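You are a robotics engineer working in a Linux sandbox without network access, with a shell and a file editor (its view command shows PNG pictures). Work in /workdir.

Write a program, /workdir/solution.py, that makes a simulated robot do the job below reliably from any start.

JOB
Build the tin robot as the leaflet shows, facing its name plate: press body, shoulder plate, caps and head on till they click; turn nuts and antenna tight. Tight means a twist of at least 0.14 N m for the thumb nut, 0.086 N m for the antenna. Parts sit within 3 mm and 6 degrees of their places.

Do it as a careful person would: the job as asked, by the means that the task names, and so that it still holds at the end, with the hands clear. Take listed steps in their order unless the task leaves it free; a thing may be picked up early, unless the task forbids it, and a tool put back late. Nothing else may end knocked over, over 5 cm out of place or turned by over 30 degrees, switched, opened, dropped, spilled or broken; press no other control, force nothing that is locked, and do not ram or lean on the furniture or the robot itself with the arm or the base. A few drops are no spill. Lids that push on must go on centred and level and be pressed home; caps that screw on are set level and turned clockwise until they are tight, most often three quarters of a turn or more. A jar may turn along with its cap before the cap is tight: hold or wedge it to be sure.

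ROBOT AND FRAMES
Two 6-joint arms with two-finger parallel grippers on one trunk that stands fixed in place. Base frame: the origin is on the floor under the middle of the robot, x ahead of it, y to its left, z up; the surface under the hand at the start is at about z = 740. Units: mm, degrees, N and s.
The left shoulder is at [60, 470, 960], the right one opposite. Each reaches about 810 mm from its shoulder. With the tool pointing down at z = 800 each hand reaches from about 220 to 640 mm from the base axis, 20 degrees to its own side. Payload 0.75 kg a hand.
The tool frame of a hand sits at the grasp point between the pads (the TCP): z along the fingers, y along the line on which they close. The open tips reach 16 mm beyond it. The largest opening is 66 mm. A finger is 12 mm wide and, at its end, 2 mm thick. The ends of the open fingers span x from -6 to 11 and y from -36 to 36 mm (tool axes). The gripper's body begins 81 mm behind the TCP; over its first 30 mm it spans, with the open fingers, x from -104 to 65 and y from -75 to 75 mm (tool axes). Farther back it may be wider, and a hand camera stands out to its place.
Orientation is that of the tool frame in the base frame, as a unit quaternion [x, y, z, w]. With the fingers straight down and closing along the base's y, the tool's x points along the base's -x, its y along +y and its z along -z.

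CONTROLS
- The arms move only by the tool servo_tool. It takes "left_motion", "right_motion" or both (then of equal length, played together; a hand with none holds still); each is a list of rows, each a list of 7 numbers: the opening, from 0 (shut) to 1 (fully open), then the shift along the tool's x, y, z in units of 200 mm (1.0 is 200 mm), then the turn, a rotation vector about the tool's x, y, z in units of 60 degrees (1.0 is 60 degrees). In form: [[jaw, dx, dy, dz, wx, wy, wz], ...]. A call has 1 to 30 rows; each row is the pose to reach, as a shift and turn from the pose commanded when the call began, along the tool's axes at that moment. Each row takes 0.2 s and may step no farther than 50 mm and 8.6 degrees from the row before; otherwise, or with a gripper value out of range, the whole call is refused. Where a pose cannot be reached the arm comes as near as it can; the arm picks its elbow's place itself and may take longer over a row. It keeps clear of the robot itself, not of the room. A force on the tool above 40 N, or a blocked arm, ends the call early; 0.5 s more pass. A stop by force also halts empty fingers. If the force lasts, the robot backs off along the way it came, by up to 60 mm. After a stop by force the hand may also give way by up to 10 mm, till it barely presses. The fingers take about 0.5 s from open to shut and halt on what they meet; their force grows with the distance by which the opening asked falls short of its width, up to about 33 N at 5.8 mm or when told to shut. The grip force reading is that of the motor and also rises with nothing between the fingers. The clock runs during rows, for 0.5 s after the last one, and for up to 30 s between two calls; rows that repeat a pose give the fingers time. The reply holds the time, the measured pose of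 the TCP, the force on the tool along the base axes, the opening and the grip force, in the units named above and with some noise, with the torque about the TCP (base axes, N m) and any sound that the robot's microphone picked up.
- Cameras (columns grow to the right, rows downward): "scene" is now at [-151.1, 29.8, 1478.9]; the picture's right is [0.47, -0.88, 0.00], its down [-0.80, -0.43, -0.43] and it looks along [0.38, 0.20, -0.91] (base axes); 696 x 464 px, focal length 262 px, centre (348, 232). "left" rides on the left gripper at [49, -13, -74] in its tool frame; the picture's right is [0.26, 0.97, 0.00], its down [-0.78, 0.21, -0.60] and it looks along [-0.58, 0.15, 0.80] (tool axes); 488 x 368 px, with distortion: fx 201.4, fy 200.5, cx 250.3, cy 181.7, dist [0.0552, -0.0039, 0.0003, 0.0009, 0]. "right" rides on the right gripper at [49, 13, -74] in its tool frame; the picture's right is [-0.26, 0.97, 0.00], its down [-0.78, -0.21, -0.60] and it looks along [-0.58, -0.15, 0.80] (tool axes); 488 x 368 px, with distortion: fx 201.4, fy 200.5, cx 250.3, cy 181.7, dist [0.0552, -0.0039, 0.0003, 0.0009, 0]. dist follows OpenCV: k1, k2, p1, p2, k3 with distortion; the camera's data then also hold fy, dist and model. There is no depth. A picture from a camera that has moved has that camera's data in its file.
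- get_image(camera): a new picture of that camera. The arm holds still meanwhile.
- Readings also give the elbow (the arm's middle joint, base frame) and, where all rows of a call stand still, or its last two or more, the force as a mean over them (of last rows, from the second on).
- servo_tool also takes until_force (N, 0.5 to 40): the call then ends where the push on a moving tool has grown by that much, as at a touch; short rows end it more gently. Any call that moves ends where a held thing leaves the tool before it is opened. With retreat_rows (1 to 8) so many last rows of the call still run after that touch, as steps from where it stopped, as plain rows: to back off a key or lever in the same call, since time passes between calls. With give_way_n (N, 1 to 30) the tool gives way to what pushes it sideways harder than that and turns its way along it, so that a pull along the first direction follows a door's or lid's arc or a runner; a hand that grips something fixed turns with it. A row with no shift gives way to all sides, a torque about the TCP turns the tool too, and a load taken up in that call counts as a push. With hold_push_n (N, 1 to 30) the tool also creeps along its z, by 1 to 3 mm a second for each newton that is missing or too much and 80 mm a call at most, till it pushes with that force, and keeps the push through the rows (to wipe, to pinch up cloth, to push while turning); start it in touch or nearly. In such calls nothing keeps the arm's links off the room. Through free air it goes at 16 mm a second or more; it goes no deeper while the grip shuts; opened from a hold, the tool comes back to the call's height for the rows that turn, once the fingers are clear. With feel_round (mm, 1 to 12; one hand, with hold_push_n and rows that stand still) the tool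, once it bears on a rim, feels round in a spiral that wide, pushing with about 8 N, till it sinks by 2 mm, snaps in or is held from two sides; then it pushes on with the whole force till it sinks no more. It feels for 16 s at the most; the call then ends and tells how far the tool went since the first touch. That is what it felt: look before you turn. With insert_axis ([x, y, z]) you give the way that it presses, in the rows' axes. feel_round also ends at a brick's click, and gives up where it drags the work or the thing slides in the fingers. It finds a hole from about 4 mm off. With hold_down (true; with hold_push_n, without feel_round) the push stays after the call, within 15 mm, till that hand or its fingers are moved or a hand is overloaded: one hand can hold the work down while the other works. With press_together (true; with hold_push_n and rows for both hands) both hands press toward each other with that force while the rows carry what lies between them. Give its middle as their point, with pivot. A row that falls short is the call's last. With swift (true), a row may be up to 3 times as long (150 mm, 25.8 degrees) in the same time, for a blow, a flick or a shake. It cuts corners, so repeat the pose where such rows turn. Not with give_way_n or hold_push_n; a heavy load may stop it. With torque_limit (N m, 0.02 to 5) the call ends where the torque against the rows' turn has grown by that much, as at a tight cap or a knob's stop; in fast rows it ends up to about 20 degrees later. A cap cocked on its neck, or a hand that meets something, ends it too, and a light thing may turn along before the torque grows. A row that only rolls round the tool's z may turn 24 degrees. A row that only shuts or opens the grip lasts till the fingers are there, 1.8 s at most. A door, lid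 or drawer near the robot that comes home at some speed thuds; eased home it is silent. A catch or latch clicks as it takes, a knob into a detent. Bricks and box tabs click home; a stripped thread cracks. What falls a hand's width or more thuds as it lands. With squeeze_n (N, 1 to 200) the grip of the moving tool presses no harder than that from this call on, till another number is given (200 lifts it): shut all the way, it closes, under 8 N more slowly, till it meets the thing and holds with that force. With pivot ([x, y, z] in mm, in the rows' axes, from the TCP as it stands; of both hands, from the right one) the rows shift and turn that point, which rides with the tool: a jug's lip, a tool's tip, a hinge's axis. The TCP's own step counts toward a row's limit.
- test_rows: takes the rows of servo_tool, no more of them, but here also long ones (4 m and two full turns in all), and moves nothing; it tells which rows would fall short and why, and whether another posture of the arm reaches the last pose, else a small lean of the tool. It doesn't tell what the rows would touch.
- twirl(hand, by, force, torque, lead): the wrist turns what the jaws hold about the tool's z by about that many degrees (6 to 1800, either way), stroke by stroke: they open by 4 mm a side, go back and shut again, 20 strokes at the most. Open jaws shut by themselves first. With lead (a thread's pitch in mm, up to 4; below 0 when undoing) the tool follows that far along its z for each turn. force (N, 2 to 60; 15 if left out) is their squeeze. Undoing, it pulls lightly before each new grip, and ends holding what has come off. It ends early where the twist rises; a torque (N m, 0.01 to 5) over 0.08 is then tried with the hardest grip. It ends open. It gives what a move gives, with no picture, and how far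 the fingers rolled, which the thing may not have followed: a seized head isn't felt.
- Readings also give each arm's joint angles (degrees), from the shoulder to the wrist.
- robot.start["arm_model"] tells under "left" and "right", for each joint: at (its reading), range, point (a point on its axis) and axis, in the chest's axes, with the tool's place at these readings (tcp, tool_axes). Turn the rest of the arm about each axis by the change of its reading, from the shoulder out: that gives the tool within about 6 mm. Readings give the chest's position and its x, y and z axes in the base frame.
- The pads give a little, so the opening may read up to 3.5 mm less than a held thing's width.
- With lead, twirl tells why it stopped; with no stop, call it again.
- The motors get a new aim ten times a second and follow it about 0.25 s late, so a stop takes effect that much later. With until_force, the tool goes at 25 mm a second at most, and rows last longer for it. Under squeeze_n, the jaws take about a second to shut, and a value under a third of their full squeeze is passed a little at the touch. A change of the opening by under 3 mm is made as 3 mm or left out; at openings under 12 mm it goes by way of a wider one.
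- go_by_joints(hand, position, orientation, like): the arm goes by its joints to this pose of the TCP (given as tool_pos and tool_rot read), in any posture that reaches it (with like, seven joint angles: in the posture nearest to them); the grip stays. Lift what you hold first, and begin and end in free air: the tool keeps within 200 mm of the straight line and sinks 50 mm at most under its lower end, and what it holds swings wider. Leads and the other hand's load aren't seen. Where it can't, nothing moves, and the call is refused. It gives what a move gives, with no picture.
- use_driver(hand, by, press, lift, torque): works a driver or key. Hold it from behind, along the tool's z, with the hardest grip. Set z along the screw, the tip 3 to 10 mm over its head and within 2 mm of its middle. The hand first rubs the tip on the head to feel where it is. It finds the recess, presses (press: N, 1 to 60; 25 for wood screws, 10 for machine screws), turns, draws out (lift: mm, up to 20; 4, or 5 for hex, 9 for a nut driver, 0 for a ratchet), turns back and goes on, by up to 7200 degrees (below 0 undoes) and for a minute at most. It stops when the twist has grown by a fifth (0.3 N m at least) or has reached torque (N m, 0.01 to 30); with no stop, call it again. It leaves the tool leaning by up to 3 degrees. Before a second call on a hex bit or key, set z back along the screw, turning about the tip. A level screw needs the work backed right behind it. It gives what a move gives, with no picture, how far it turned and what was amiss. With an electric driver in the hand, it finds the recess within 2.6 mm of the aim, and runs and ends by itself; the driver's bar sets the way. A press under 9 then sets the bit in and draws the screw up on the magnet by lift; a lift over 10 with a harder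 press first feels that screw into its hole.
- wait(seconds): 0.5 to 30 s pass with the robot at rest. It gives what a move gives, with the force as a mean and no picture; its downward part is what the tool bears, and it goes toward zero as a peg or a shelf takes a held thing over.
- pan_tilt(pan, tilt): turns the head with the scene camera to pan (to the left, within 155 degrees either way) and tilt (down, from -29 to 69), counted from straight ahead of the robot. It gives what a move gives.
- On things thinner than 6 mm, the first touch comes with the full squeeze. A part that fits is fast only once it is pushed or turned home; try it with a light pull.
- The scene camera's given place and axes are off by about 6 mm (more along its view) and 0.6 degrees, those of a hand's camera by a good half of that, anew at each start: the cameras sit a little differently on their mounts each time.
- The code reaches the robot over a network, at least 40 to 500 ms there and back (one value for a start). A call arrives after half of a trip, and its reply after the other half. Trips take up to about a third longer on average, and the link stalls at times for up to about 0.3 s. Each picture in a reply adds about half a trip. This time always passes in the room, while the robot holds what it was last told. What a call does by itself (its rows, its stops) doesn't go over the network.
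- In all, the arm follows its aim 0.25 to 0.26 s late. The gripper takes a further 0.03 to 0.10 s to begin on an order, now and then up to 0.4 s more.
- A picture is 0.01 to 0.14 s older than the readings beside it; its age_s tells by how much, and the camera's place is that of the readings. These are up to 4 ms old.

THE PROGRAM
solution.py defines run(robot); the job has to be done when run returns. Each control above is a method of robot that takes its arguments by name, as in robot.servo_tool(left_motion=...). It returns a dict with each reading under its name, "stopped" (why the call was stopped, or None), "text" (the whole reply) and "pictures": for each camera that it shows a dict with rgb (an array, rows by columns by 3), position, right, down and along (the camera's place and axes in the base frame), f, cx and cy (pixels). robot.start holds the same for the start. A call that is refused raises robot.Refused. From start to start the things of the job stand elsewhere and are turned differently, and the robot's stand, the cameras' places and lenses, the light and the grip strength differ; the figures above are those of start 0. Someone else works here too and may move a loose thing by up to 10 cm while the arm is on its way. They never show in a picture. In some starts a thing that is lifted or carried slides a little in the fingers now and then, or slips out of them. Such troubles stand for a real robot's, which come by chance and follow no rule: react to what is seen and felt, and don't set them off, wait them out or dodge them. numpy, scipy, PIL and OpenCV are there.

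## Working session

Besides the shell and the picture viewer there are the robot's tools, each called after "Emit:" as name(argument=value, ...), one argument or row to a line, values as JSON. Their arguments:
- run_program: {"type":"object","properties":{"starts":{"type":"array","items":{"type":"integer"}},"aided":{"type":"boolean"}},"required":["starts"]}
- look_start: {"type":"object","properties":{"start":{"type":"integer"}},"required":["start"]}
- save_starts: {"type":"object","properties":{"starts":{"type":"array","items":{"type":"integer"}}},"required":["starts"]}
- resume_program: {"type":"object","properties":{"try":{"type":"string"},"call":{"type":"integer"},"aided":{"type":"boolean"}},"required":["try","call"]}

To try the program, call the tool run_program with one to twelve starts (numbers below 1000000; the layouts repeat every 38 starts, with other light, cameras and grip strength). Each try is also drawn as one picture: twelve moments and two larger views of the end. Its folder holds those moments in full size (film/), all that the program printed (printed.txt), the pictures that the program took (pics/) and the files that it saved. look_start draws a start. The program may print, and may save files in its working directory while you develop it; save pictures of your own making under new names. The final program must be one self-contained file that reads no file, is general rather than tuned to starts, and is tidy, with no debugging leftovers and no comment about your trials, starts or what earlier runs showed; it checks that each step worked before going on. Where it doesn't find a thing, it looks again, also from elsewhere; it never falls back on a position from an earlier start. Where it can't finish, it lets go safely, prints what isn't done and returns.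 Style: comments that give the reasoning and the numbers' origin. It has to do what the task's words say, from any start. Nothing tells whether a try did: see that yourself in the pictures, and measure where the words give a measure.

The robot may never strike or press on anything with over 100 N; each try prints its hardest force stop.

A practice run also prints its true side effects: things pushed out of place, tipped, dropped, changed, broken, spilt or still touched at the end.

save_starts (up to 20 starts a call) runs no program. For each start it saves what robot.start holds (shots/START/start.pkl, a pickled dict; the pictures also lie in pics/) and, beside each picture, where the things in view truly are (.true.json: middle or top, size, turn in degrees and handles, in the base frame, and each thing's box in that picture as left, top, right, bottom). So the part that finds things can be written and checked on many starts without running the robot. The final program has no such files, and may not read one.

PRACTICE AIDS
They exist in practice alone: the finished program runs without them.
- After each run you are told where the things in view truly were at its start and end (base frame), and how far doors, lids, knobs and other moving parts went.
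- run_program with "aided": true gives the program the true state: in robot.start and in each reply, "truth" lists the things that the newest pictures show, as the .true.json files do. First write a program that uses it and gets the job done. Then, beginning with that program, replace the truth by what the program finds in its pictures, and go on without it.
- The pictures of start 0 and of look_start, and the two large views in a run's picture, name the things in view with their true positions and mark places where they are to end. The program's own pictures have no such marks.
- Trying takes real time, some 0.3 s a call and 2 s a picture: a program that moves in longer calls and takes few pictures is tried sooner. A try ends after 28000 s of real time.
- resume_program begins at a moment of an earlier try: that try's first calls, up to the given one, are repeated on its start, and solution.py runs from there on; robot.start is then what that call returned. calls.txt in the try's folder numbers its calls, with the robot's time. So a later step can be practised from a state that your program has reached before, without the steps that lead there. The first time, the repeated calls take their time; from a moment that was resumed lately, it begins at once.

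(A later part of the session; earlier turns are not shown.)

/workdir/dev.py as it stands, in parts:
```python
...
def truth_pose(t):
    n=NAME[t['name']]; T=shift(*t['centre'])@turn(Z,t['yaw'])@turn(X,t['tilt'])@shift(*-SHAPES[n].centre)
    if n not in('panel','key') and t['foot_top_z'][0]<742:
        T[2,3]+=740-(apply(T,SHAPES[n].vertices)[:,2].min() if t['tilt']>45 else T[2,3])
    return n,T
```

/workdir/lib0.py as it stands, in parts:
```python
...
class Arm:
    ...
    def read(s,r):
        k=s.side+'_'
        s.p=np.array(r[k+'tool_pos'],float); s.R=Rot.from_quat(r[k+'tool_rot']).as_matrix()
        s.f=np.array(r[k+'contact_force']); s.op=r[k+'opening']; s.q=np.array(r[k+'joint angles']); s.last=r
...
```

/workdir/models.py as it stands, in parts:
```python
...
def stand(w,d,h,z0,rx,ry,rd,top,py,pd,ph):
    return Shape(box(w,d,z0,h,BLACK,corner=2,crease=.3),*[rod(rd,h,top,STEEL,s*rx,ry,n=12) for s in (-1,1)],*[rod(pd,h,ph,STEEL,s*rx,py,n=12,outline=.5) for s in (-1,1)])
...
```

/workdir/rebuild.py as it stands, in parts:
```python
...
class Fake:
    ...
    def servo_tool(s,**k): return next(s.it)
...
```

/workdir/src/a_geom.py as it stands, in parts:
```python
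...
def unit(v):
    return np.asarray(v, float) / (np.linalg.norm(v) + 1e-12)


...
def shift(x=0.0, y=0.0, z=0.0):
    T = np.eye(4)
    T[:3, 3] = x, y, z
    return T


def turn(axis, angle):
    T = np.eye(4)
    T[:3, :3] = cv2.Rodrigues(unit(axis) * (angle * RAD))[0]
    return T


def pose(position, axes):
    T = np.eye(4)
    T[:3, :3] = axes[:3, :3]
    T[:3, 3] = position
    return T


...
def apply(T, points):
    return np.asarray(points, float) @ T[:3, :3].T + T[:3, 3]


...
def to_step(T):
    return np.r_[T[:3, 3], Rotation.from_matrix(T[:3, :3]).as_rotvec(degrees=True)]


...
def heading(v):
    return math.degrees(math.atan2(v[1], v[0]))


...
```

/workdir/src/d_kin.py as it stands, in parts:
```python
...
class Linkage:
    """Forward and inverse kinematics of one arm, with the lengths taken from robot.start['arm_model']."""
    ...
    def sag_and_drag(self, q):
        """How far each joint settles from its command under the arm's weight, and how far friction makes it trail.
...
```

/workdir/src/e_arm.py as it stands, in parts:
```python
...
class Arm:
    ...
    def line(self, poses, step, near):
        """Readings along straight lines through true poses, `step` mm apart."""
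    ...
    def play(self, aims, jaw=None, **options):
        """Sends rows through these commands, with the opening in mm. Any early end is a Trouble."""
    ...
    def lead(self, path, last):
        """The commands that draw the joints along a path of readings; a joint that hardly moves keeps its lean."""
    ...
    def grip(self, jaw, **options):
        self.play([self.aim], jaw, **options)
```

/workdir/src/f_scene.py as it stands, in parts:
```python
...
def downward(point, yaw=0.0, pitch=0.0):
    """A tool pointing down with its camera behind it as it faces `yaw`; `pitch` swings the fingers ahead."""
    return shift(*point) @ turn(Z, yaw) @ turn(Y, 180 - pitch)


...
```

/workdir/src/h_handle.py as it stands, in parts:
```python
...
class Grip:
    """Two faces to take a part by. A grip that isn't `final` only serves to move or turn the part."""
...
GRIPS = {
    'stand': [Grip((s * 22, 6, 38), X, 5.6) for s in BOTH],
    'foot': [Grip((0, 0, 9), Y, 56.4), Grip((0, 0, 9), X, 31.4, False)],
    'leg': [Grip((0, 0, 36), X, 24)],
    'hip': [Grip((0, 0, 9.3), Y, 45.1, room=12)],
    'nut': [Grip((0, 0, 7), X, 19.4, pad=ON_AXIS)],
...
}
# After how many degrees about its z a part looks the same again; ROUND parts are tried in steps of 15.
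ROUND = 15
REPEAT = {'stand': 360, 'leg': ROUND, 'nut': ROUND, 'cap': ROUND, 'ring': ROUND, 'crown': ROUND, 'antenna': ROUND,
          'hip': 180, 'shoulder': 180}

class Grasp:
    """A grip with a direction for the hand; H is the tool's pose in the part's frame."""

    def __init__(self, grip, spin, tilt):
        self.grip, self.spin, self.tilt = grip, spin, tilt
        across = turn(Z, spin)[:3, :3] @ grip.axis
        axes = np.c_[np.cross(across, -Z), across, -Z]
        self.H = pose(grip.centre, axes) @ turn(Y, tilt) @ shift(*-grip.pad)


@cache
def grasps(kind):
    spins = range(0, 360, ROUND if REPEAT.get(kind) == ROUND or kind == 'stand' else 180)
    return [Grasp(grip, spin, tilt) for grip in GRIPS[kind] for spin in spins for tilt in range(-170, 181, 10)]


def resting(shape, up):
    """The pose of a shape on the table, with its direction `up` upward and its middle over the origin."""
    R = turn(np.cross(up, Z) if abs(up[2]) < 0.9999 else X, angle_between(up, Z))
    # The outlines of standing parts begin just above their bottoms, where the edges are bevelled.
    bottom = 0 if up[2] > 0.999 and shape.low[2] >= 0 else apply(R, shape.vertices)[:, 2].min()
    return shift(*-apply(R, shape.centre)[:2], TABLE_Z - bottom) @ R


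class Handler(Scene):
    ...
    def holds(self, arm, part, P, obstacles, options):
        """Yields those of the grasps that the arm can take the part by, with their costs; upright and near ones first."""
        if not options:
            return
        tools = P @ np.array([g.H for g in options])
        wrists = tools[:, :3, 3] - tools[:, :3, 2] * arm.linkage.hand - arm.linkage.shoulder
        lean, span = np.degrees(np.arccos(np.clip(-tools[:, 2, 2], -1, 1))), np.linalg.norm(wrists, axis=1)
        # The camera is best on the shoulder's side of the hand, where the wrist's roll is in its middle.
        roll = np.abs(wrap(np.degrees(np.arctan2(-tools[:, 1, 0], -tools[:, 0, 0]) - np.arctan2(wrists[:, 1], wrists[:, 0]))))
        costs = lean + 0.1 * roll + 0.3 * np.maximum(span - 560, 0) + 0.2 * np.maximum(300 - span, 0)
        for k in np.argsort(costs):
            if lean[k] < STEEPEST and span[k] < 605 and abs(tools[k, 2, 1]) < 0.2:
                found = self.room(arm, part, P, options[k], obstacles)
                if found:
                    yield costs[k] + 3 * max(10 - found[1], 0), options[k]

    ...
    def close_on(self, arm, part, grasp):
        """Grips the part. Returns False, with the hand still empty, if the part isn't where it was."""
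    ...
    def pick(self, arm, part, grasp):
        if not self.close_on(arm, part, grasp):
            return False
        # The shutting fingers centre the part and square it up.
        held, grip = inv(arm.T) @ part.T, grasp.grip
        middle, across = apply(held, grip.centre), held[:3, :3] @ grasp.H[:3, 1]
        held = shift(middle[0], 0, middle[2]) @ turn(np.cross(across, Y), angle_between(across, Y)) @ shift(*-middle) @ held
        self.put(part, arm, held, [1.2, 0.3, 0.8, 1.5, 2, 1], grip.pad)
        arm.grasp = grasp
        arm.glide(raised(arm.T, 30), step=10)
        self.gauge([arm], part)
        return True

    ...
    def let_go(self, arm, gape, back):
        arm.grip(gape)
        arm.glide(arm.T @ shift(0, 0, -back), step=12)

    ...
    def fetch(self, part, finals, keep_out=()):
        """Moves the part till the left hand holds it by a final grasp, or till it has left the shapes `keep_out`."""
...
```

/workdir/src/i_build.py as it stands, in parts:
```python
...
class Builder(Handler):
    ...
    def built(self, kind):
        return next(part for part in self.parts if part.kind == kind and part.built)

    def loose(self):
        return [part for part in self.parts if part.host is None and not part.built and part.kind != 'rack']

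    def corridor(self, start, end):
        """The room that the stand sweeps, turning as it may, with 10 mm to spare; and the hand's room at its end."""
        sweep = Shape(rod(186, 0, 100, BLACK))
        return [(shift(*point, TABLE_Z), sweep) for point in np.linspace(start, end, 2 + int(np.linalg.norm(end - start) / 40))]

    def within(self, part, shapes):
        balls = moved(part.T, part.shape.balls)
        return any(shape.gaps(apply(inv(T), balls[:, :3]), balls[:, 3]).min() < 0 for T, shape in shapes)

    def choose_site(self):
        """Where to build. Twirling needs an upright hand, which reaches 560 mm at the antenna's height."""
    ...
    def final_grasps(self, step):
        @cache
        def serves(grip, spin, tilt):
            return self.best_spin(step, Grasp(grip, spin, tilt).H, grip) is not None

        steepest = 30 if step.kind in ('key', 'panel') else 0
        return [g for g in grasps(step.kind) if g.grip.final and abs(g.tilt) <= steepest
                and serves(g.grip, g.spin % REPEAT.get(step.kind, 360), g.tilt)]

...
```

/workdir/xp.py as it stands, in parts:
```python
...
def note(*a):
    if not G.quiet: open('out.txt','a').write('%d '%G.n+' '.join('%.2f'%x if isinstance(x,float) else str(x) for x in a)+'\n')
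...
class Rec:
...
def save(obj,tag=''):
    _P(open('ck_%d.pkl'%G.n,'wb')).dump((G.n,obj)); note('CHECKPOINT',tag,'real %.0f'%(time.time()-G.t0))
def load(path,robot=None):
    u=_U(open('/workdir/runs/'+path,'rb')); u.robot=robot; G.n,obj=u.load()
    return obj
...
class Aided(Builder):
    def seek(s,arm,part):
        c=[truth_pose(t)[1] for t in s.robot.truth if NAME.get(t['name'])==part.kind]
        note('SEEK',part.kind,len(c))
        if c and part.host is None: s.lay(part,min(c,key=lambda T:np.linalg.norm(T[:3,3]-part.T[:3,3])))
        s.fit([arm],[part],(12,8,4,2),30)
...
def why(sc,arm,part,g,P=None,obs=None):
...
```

```bash
cd /workdir && python3 - <<'EOF'
s=open('/workdir/src/h_handle.py').read()
a=s.index("class Grasp:"); b=s.index("def resting")
s=s[:a]+'''class Grasp:
    """A grip with a direction for the hand; H is the tool's pose in the part's frame.

    The hand is spun about the part's z, skewed off the faces, and tilted about the line that it shuts on."""

    def __init__(self, grip, spin, tilt, skew=0):
        self.grip, self.spin, self.tilt, self.skew = grip, spin, tilt, skew
        self.across = turn(Z, spin)[:3, :3] @ grip.axis
        axes = np.c_[np.cross(self.across, -Z), self.across, -Z]
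        self.H = pose(grip.centre, axes) @ turn(X, skew) @ turn(Y, tilt) @ shift(*-grip.pad)


@cache
def grasps(kind):
    spins = range(0, 360, ROUND if REPEAT.get(kind) == ROUND or kind == 'stand' else 180)
    # What stands in the rack can't be turned, but has some play in its slot; a skew gives 20 mm more reach.
    skews = (0, -6, 6) if kind in RACKED else (0,)
    return [Grasp(grip, spin, tilt, skew) for grip in GRIPS[kind] for spin in spins for tilt in range(-170, 181, 10)
            for skew in skews]


'''+s[b:]
s=s.replace("# After how many degrees","RACKED = ('key', 'panel')\n# After how many degrees")
s=s.replace("held[:3, :3] @ grasp.H[:3, 1]","held[:3, :3] @ grasp.across")
s=s.replace("+ 0.2 * np.maximum(300 - span, 0)\n","+ 0.2 * np.maximum(300 - span, 0)\n        costs += [6 * abs(grasp.skew) for grasp in options]\n")
open('/workdir/src/h_handle.py','w').write(s)
s=open('/workdir/src/i_build.py').read()
s=s.replace("step.kind in ('key', 'panel')","step.kind in RACKED")
open('/workdir/src/i_build.py','w').write(s)
EOF
```

```text
(no output)
```

Emit:
run_program(
  starts=[4],
  aided=true,
)

```text
start 4: the program crashed; ended at 82 s after 43 calls; force stops 0; side effects: none; picture: runs/017_start4/film.png
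truly, at the start (base frame, mm): robot stand middle [473.0, 48.0, 790.0], turned 89.0 degrees; robot foot middle [609.0, 535.0, 748.0], turned 17.0 degrees; robot leg middle [460.0, 176.0, 763.0], turned -55.0 degrees; robot foot middle [472.0, 274.0, 748.0], turned 100.0 degrees; robot leg middle [596.0, 176.0, 763.0], turned -75.0 degrees; hip plate middle [346.0, 111.0, 745.0], turned -47.0 degrees; spring motor middle [315.0, 293.0, 757.0], turned 157.0 degrees; chest panel middle [631.0, 401.0, 761.0], turned -84.0 degrees; winding key middle [639.0, 328.0, 763.0], turned -84.0 degrees; robot arm middle [423.0, -224.0, 748.0], turned -83.0 degrees; robot arm middle [579.0, 4.0, 748.0], turned -1.0 degrees; neck ring middle [418.0, -162.0, 745.0], turned -12.0 degrees; crown disc middle [647.0, 157.0, 745.0], turned -103.0 degrees; thumb nut middle [406.0, 301.0, 747.0], turned 54.0 degrees; thumb nut middle [534.0, 212.0, 747.0], turned -36.0 degrees; robot body middle [440.0, 504.0, 768.0], turned 105.0 degrees
truly, at the end (base frame, mm): robot stand middle [456.0, 72.0, 790.0], turned 98.0 degrees; robot foot middle [609.0, 535.0, 748.0], turned 17.0 degrees; robot leg middle [457.0, 345.0, 763.0], turned -40.0 degrees; robot foot middle [472.0, 274.0, 748.0], turned 100.0 degrees; robot leg middle [596.0, 176.0, 763.0], turned -75.0 degrees; hip plate middle [365.0, 389.0, 745.0], turned -21.0 degrees; spring motor middle [315.0, 293.0, 757.0], turned 157.0 degrees; chest panel middle [631.0, 401.0, 761.0], turned -84.0 degrees; winding key middle [639.0, 328.0, 763.0], turned -84.0 degrees; robot arm middle [423.0, -224.0, 748.0], turned -83.0 degrees; robot arm middle [579.0, 4.0, 748.0], turned -1.0 degrees; neck ring middle [418.0, -162.0, 745.0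], turned -12.0 degrees; crown disc middle [647.0, 157.0, 745.0], turned -103.0 degrees; thumb nut middle [406.0, 301.0, 747.0], turned 54.0 degrees; thumb nut middle [534.0, 212.0, 747.0], turned -36.0 degrees; robot body middle [440.0, 504.0, 768.0], turned 105.0 degrees
Traceback (most recent call last):
  File "solution.py", line 6, in run
    sc.prepare_site(); save(sc,'site')
    ~~~~~~~~~~~~~~~^^
  File "/workdir/src/i_build.py", line 120, in prepare_site
    self.drag_stand(site)
    ~~~~~~~~~~~~~~~^^^^^^
  File "/workdir/src/i_build.py", line 91, in drag_stand
    arm.glide(shift(*way) @ start, step=10)
    ~~~~~~~~~^^^^^^^^^^^^^^^^^^^^^^^^^^^^^^
  File "/workdir/src/e_arm.py", line 187, in glide
    self.play(self.lead(self.line([self.T, *poses], step, self.q)[1:], self.q), jaw)
    ~~~~~~~~~^^^^^^^^^^^^^^^^^^^^^^^^^^^^^^^^^^^^^^^^^^^^^^^^^^^^^^^^^^^^^^^^^^^^^^^
  File "/workdir/src/e_arm.py", line 174, in play
    raise Trouble('the %s arm was stopped: %s' % (self.side, self.stopped))
dev.Trouble: the left arm was stopped: stopped in row 8 (left hand): the held thing left the tool; the commanded pose is now the measured one
```

```bash
cd /workdir && cat runs/017_start4/out.txt | cut -c1-220; grep -E "^#|time_s" runs/017_start4/log.txt | cut -c1-60 | paste -sd' ' | sed 's/#/\n#/g' | sed -n '2,16p'; tail -22 runs/017_start4/log.txt | head -12
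```

```text
3     fit l stand 0.71/165 jump 0.8
5     fit l stand 0.71/181 jump 1.3
7     fit l stand 0.71/202 jump 1.1
11     fit r stand 0.73/213 jump 1.4
13     fit r stand 0.69/241 jump 1.2
15     fit r stand 0.75/198 jump 0.4
16 CHECKPOINT surveyed real 30
16 site [370. 190.] [471.33  49.16]
16 move leg left [ 0.  0. 36.] 105 0 [460.   176.   763.25] [455. 345. 740.]
18     fit l leg 0.68/63 jump 0.3
19   grasp miss [-0.61 -0.51  0.37  0.19 -0.26  0.18] [ 1.8 -0.3  1.6] [-0.01 -0.    0.03  0.07 -0.1  -0.1 ]
22     fit l leg 0.67/73 jump 0.6
22   in hand [-0.64 -0.09  1.52  0.17  0.09  0.01] 22.10
24     fit l leg 0.61/73 jump 0.3
24     fit l leg 0.64/71 jump 1.7
24   in hand [-0.67  0.    1.68  0.34  0.02 -0.03] 22.10
25   set down miss [ 0.3   0.49 -0.52 -0.09  0.07 -0.17] [1.2 1.2 9.4]
27 move hip left [0.  0.  9.3] 0 0 [346.  111.  745.5] [365. 390. 740.]
29     fit l hip 0.80/309 jump 0.9
30   grasp miss [ 0.51  0.28 -0.2   0.15 -0.22 -0.27] [ 1.1 -0.8  2.5] [-0.03 -0.07  0.15  0.12 -0.22 -0.08]
33     fit l hip 0.76/325 jump 1.8
33   in hand [ 0.08 -0.01 -0.45  0.24 -0.26 -0.08] 46.00
35     fit l hip 0.77/322 jump 0.4
35   in hand [ 0.15  0.03 -0.61  0.33 -0.08 -0.02] 46.00
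36   set down miss [ 0.66 -0.96  0.29 -0.09  0.15  0.06] [0.8 3.2 9.2]
40     fit l stand 0.66/256 jump 1.0
41   grasp miss [ 0.38 -1.62 -0.14 -0.09  0.16  0.12] [ 0.9 -0.6  3.1] [ 0.03 -0.06  0.12  0.1  -0.16 -0.05]
43   >> servo_tool stopped in row 8 (left hand): the held thing left the tool; the commanded pose is now the measured one
#1 go_by_joints {'hand': 'left', 'position': [336.1725858213 time_s: 1.0 
#2 servo_tool {'left_motion': 8} real 1.8 time_s: 3.4 
#3 get_image {'camera': 'left'} real 0.8 
#4 servo_tool {'left_motion': 11} real 2.4 time_s: 7.0 
#5 get_image {'camera': 'left'} real 1.2 
#6 servo_tool {'left_motion': 11} real 2.4 time_s: 10.6 
#7 get_image {'camera': 'left'} real 0.8 
#8 servo_tool {'left_motion': 13} real 2.7 time_s: 14.6 
#9 go_by_joints {'hand': 'right', 'position': [280.895786467 time_s: 15.7 
#10 servo_tool {'right_motion': 10} real 2.1 time_s: 18.5 
#11 get_image {'camera': 'right'} real 0.8 
#12 servo_tool {'right_motion': 10} real 2.3 time_s: 21.8 
#13 get_image {'camera': 'right'} real 1.2 
#14 servo_tool {'right_motion': 23} real 4.4 time_s: 28.0 
#15 get_image {'camera': 'right'} real 1.2 
time_s: 81.5
left_tool_pos: [427.8, 122.0, 791.2]
left_tool_rot: [0.381, 0.924, -0.009, 0.012]
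left_contact_force: [-1.6, 2.2, -0.2]
left_ft_torque: [-0.09, -0.03, 0.02]
left_opening: 0.0
left_gripper_force: 21.3
left_joint angles: [43.2, 41.4, 0.0, 79.6, 0.5, 57.3, -1.9]
left_elbow: [237.0, 303.1, 1146.0]
right_tool_pos: [373.3, -417.3, 1081.1]
right_tool_rot: [0.818, -0.571, 0.047, -0.044]
right_contact_force: [-0.6, 0.3, -0.2]
```

```bash
cd /workdir && grep -A8 -E "^#(41|42) " runs/017_start4/log.txt | cut -c1-100; python3 - <<'EOF'
import numpy as np
from xp import *
D=np.loadtxt('runs/017_start4/joints.txt'); D=D[(D[:,1]==1)&(D[:,2]==1)][:-1]
st=pickle.load(open('shots/4/start.pkl','rb')); L=Linkage(st,'left')
q,aim,lean,tau=D[:,3:9],D[:,9:15],D[:,15:21],D[:,21:27]
sag=np.array([L.sag_and_drag(x)[0] for x in q]); e=aim+sag-q
for j in range(6): print(j,np.polyfit(tau[:,j],e[:,j],1),np.corrcoef(tau[:,j],e[:,j])[0,1],np.polyfit(tau[:,j],(aim-q)[:,j],1))
EOF
```

```text
#41 servo_tool {'left_motion': 9} real 2.2
time_s: 77.6
left_tool_pos: [467.0, 64.2, 789.8]
left_tool_rot: [0.383, 0.924, -0.01, 0.011]
left_contact_force: [0.9, -0.6, 3.1]
left_ft_torque: [-0.05, -0.02, -0.08]
left_opening: 27.8
left_gripper_force: 0.0
left_joint angles: [44.7, 56.2, 0.0, 50.9, 0.6, 71.3, -0.5]
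--
#42 servo_tool {'left_motion': 1} real 1.4
time_s: 78.8
left_tool_pos: [467.0, 65.1, 789.3]
left_tool_rot: [0.383, 0.924, -0.008, 0.011]
left_contact_force: [-4.3, 4.4, 4.5]
left_mean force: [-3.05, 4.0, 4.31]
left_ft_torque: [-0.02, -0.03, -0.12]
left_opening: 5.7
left_gripper_force: 27.6
0 [-0.39  0.11] -0.47830765365827566 [-0.39  0.11]
1 [-0.29  0.46] -0.6415841187038788 [-0.29 -0.77]
2 [-0.21 -0.02] -0.6602388098860181 [-0.23 -0.53]
3 [-0.5  0. ] -0.4096275257234233 [-0.51  0.01]
4 [0.04 0.1 ] 0.10622437710930739 [0.04 0.01]
5 [-2.42  0.05] -0.6349622225989788 [-2.42  0.05]
```

View /workdir/runs/017_start4/ov_0040l.jpg

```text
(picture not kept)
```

```bash
cd /workdir && cat > solution.py <<'EOF'
import sys; sys.path.insert(0,'/workdir')
from xp import *
def run(robot):
    def show(r):
        im=robot.get_image(camera='left'); st=[t for t in im['truth'] if 'stand' in t['name']][0]
        T=truth_pose(st)[1]
        print(r['left_tool_pos'],r['left_contact_force'],r['left_opening'],r['stopped'],apply(T,[22,6,0])[:2],st['yaw'])
    for k in range(9):
        show(robot.servo_tool(left_motion=[[0,.015*(i+1)/2*(1 if k<6 else 3),0,0,0,0,0] for i in range(2)]))
EOF
```

```text
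(no output)
```

Emit:
resume_program(
  try="017_start4",
  call=42,
  aided=true,
)

```text
start 4: the program ran to its end; ended at 94 s after 18 calls; force stops 0; side effects: tin stand is still touched; picture: runs/018_start4/film.png
truly, at the start (base frame, mm): robot stand middle [473.0, 48.0, 790.0], turned 89.0 degrees; robot foot middle [609.0, 535.0, 748.0], turned 17.0 degrees; robot leg middle [460.0, 176.0, 763.0], turned -55.0 degrees; robot foot middle [472.0, 274.0, 748.0], turned 100.0 degrees; robot leg middle [596.0, 176.0, 763.0], turned -75.0 degrees; hip plate middle [346.0, 111.0, 745.0], turned -47.0 degrees; spring motor middle [315.0, 293.0, 757.0], turned 157.0 degrees; chest panel middle [631.0, 401.0, 761.0], turned -84.0 degrees; winding key middle [639.0, 328.0, 763.0], turned -84.0 degrees; robot arm middle [423.0, -224.0, 748.0], turned -83.0 degrees; robot arm middle [579.0, 4.0, 748.0], turned -1.0 degrees; neck ring middle [418.0, -162.0, 745.0], turned -12.0 degrees; crown disc middle [647.0, 157.0, 745.0], turned -103.0 degrees; thumb nut middle [406.0, 301.0, 747.0], turned 54.0 degrees; thumb nut middle [534.0, 212.0, 747.0], turned -36.0 degrees; robot body middle [440.0, 504.0, 768.0], turned 105.0 degrees
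truly, at the end (base frame, mm): robot stand middle [453.0, 69.0, 790.0], turned 97.0 degrees; robot foot middle [609.0, 535.0, 748.0], turned 17.0 degrees; robot leg middle [457.0, 345.0, 763.0], turned -40.0 degrees; robot foot middle [472.0, 274.0, 748.0], turned 100.0 degrees; robot leg middle [596.0, 176.0, 763.0], turned -75.0 degrees; hip plate middle [365.0, 389.0, 745.0], turned -21.0 degrees; spring motor middle [315.0, 293.0, 757.0], turned 157.0 degrees; chest panel middle [631.0, 401.0, 761.0], turned -84.0 degrees; winding key middle [639.0, 328.0, 763.0], turned -84.0 degrees; robot arm middle [423.0, -224.0, 748.0], turned -83.0 degrees; robot arm middle [579.0, 4.0, 748.0], turned -1.0 degrees; neck ring middle [418.0, -162.0, 745.0], turned -12.0 degrees; thumb nut middle [406.0, 301.0, 747.0], turned 54.0 degrees; thumb nut middle [534.0, 212.0, 747.0], turned -36.0 degrees; robot body middle [440.0, 504.0, 768.0], turned 105.0 degrees; shoulder plate middle [329.0, -38.0, 758.0], turned 65.0 degrees
[466.8, 65.0, 789.4] [8.3, -6.0, 7.1] 5.7 None [467.  70.] 90.0
[466.6, 65.2, 789.5] [11.1, -8.8, 5.8] 5.7 None [467.  70.] 90.0
[466.4, 65.4, 789.6] [15.0, -13.5, 1.7] 5.7 None [467.  70.] 90.0
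[464.1, 67.6, 789.6] [13.8, -13.8, 1.3] 5.7 None [464.62  71.89] 91.0
[462.0, 69.2, 789.6] [13.7, -12.9, 0.9] 5.7 None [462.24  73.78] 92.0
[459.8, 71.0, 789.4] [13.5, -12.3, 1.4] 5.7 None [461.24  74.78] 92.0
[452.0, 78.0, 788.2] [13.3, -12.2, 1.8] 5.7 None [454.11  80.39] 95.0
[445.4, 84.1, 787.2] [14.2, -11.5, 0.6] 5.7 None [448.73  85.25] 96.0
[438.7, 90.6, 786.0] [12.5, -11.2, 0.5] 3.9 None [444.36  90.1 ] 97.0
```

```bash
cd /workdir && cat > solution.py <<'EOF'
import sys; sys.path.insert(0,'/workdir')
from xp import *
def run(robot):
    robot=Rec(robot); sc=load('017_start4/ck_16.pkl',robot); L,R=sc.arms; stand=sc.built('stand')
    site=sc.choose_site(); corridor=sc.corridor(stand.T[:2,3],site)
    for part in sc.loose():
        if sc.within(part,corridor): sc.fetch(part,[g for g in grasps(part.kind) if g.grip.final and not g.tilt],corridor)
    save(sc,'cleared')
    def show():
        robot.get_image(camera='left'); T=truth_pose([t for t in robot.truth if 'stand' in t['name']][0])[1]
        note('tool',L.T[:3,3],to_step(inv(T0)@L.T)[3:],'F',L.force,L.opening,'rod in tool',apply(inv(L.T)@T,[22,6,38]),heading(T[:3,0]))
    for yaw,pitch,pad,n in((-45,45,[3,0,-8],3),(-45-90,0,[3,0,12],4)):
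        grip=Grip((22,6,38),X,5.6,pad=np.array(pad,float)); g=Grasp(grip,0,0)
        g.H=inv(stand.T)@downward(apply(stand.T,grip.centre),yaw,pitch)@shift(*-grip.pad)
        note(why(sc,L,stand,g)); g.grip.width=3 if pitch else 5.6; 
        try:
            sc.close_on(L,stand,g)
        except Trouble as e: note(e)
        T0=L.T; way=unit(np.r_[site-stand.T[:2,3],0]); show()
        for k in range(n):
            L.play(L.lead(L.line([shift(*(way*25*k))@T0,shift(*(way*25*(k+1)))@T0],8,L.q),L.q)); show()
        sc.let_go(L,30,45); sc.seek(L,stand); 
EOF
```

```text
(no output)
```

Emit:
resume_program(
  try="017_start4",
  call=16,
  aided=true,
)

```text
start 4: the program crashed; ended at 70 s after 22 calls; force stops 0; side effects: none; picture: runs/019_start4/film.png
truly, at the start (base frame, mm): robot stand middle [473.0, 48.0, 790.0], turned 89.0 degrees; robot foot middle [609.0, 535.0, 748.0], turned 17.0 degrees; robot leg middle [460.0, 176.0, 763.0], turned -55.0 degrees; robot foot middle [472.0, 274.0, 748.0], turned 100.0 degrees; robot leg middle [596.0, 176.0, 763.0], turned -75.0 degrees; hip plate middle [346.0, 111.0, 745.0], turned -47.0 degrees; spring motor middle [315.0, 293.0, 757.0], turned 157.0 degrees; chest panel middle [631.0, 401.0, 761.0], turned -84.0 degrees; winding key middle [639.0, 328.0, 763.0], turned -84.0 degrees; robot arm middle [423.0, -224.0, 748.0], turned -83.0 degrees; robot arm middle [579.0, 4.0, 748.0], turned -1.0 degrees; neck ring middle [418.0, -162.0, 745.0], turned -12.0 degrees; crown disc middle [647.0, 157.0, 745.0], turned -103.0 degrees; thumb nut middle [406.0, 301.0, 747.0], turned 54.0 degrees; thumb nut middle [534.0, 212.0, 747.0], turned -36.0 degrees; robot body middle [440.0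, 504.0, 768.0], turned 105.0 degrees
truly, at the end (base frame, mm): robot stand middle [473.0, 48.0, 790.0], turned 89.0 degrees; robot foot middle [609.0, 535.0, 748.0], turned 17.0 degrees; robot leg middle [456.0, 345.0, 763.0], turned -41.0 degrees; robot foot middle [472.0, 274.0, 748.0], turned 100.0 degrees; robot leg middle [596.0, 176.0, 763.0], turned -75.0 degrees; hip plate middle [365.0, 389.0, 745.0], turned -21.0 degrees; spring motor middle [315.0, 293.0, 757.0], turned 157.0 degrees; chest panel middle [631.0, 401.0, 761.0], turned -84.0 degrees; winding key middle [639.0, 328.0, 763.0], turned -84.0 degrees; robot arm middle [423.0, -224.0, 748.0], turned -83.0 degrees; robot arm middle [579.0, 4.0, 748.0], turned -1.0 degrees; neck ring middle [418.0, -162.0, 745.0], turned -12.0 degrees; crown disc middle [647.0, 157.0, 745.0], turned -103.0 degrees; thumb nut middle [406.0, 301.0, 747.0], turned 54.0 degrees; thumb nut middle [534.0, 212.0, 747.0], turned -36.0 degrees; robot body middle [440.0, 504.0, 768.0], turned 105.0 degrees
Traceback (most recent call last):
  File "solution.py", line 17, in run
    sc.close_on(L,stand,g)
    ~~~~~~~~~~~^^^^^^^^^^^
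  File "/workdir/src/h_handle.py", line 208, in close_on
    self.travel(arm, arm.posture(self.tool_for(planned, grasp) @ shift(0, 0, -self.BACK), None, 0.5), Arm.FULL)
    ~~~~~~~~~~~^^^^^^^^^^^^^^^^^^^^^^^^^^^^^^^^^^^^^^^^^^^^^^^^^^^^^^^^^^^^^^^^^^^^^^^^^^^^^^^^^^^^^^^^^^^^^^^^
  File "/workdir/src/f_scene.py", line 186, in travel
    corners = self.route(arm, goal)
  File "/workdir/src/f_scene.py", line 177, in route
    corners = [arm.q, self.above(arm, arm.q, height, pull), self.above(arm, goal, height, pull), goal]
                                                            ~~~~~~~~~~^^^^^^^^^^^^^^^^^^^^^^^^^
  File "/workdir/src/f_scene.py", line 165, in above
    T = arm.tool.at(q)[0]
        ~~~~~~~~~~~^^^
  File "/workdir/src/d_kin.py", line 93, in at
    T, by_joint = self.linkage.slopes(q + self.value[:6])
                                      ~~^~~~~~~~~~~~~~~~
TypeError: unsupported operand type(s) for +: 'NoneType' and 'float'
```

```bash
cd /workdir && sed -n '/CHECK/,$p' runs/019_start4/out.txt | cut -c1-220
```

```text
38 CHECKPOINT cleared real 66
38 ik
```

```bash
cd /workdir && python3 - <<'EOF'
s=open('solution.py').read()
s=s.replace("017_start4/ck_16","019_start4/ck_38").replace("(-45,45,[3,0,-8],3)","(-45,30,[3,0,-8],3)")
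a=s.index("    for part in sc.loose"); b=s.index("    def show")
open('solution.py','w').write(s[:a]+s[b:])
EOF
```

```text
(no output)
```

Emit:
resume_program(
  try="019_start4",
  call=38,
  aided=true,
)

```text
start 4: the program crashed; ended at 92 s after 16 calls; force stops 0; side effects: none; picture: runs/020_start4/film.png
truly, at the start (base frame, mm): robot stand middle [473.0, 48.0, 790.0], turned 89.0 degrees; robot foot middle [609.0, 535.0, 748.0], turned 17.0 degrees; robot leg middle [460.0, 176.0, 763.0], turned -55.0 degrees; robot foot middle [472.0, 274.0, 748.0], turned 100.0 degrees; robot leg middle [596.0, 176.0, 763.0], turned -75.0 degrees; hip plate middle [346.0, 111.0, 745.0], turned -47.0 degrees; spring motor middle [315.0, 293.0, 757.0], turned 157.0 degrees; chest panel middle [631.0, 401.0, 761.0], turned -84.0 degrees; winding key middle [639.0, 328.0, 763.0], turned -84.0 degrees; robot arm middle [423.0, -224.0, 748.0], turned -83.0 degrees; robot arm middle [579.0, 4.0, 748.0], turned -1.0 degrees; neck ring middle [418.0, -162.0, 745.0], turned -12.0 degrees; crown disc middle [647.0, 157.0, 745.0], turned -103.0 degrees; thumb nut middle [406.0, 301.0, 747.0], turned 54.0 degrees; thumb nut middle [534.0, 212.0, 747.0], turned -36.0 degrees; robot body middle [440.0, 504.0, 768.0], turned 105.0 degrees
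truly, at the end (base frame, mm): robot stand middle [431.0, 105.0, 790.0], turned 95.0 degrees; robot foot middle [609.0, 535.0, 748.0], turned 17.0 degrees; robot leg middle [456.0, 345.0, 763.0], turned -41.0 degrees; robot foot middle [472.0, 274.0, 748.0], turned 100.0 degrees; robot leg middle [596.0, 176.0, 763.0], turned -75.0 degrees; hip plate middle [365.0, 389.0, 745.0], turned -21.0 degrees; spring motor middle [315.0, 293.0, 757.0], turned 157.0 degrees; chest panel middle [631.0, 401.0, 761.0], turned -84.0 degrees; winding key middle [639.0, 328.0, 763.0], turned -84.0 degrees; robot arm middle [423.0, -224.0, 748.0], turned -83.0 degrees; robot arm middle [579.0, 4.0, 748.0], turned -1.0 degrees; neck ring middle [418.0, -162.0, 745.0], turned -12.0 degrees; crown disc middle [647.0, 157.0, 745.0], turned -103.0 degrees; thumb nut middle [406.0, 301.0, 747.0], turned 54.0 degrees; thumb nut middle [534.0, 212.0, 747.0], turned -36.0 degrees; robot body middle [440.0, 504.0, 768.0], turned 105.0 degrees
Traceback (most recent call last):
  File "solution.py", line 18, in run
    L.play(L.lead(L.line([shift(*(way*25*k))@T0,shift(*(way*25*(k+1)))@T0],8,L.q),L.q)); show()
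                  ~~~~~~^^^^^^^^^^^^^^^^^^^^^^^^^^^^^^^^^^^^^^^^^^^^^^^^^^^^^^^^^
  File "/workdir/src/e_arm.py", line 121, in line
    raise Trouble('a straight move is out of reach of the %s arm' % self.side)
dev.Trouble: a straight move is out of reach of the left arm
```

```bash
cd /workdir && cat runs/020_start4/out.txt | cut -c1-220
```

```text
38 low 15.5 self -0.2 fix 30.0 tab 33.5
40     fit l stand 0.67/388 jump 0.7
41   grasp miss [-0.17 -0.78 -3.51 -0.18  0.21 -0.22] [-13.2  14.   10.6] [ 0.06 -0.14  0.15 -0.12  0.07  0.12]
43 tool [472.05  65.35 774.22] [0. 0. 0.] F [-7.19  8.53  6.05] 3.90 rod in tool [ 3.86  0.04 -6.61] 89.00
45 tool [456.99  80.15 774.52] [ 0.45 -0.58  0.34] F [  7.8 -10.5  -8.8] 3.90 rod in tool [ 4.69  0.17 -6.83] 93.00
47 tool [441.8  100.31 774.48] [ 0.5  -0.7   0.08] F [  6.9 -10.   -6.5] 3.90 rod in tool [ 3.99  0.56 -6.48] 94.00
49 tool [427.77 120.35 774.47] [ 0.11 -0.48  0.45] F [ 7.4 -8.7 -7.3] 3.90 rod in tool [ 4.11  0.21 -6.54] 95.00
51 SEEK stand 1
51     fit l stand 0.65/299 jump 4.5
51 low 34.9 self 0.4 fix 30.0 tab 57.6
51 no free way was found for the left arm
52 tool [411.09 136.61 812.11] [0. 0. 0.] F [ 4.1 -3.5 -3.1] 29.90 rod in tool [ 3.98  1.39 37.35] 95.00
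54 tool [397.73 155.34 814.74] [-0.16 -0.4  -0.12] F [ 3.5 -4.3 -3.1] 29.90 rod in tool [-13.8   -2.49  51.33] 95.00
```

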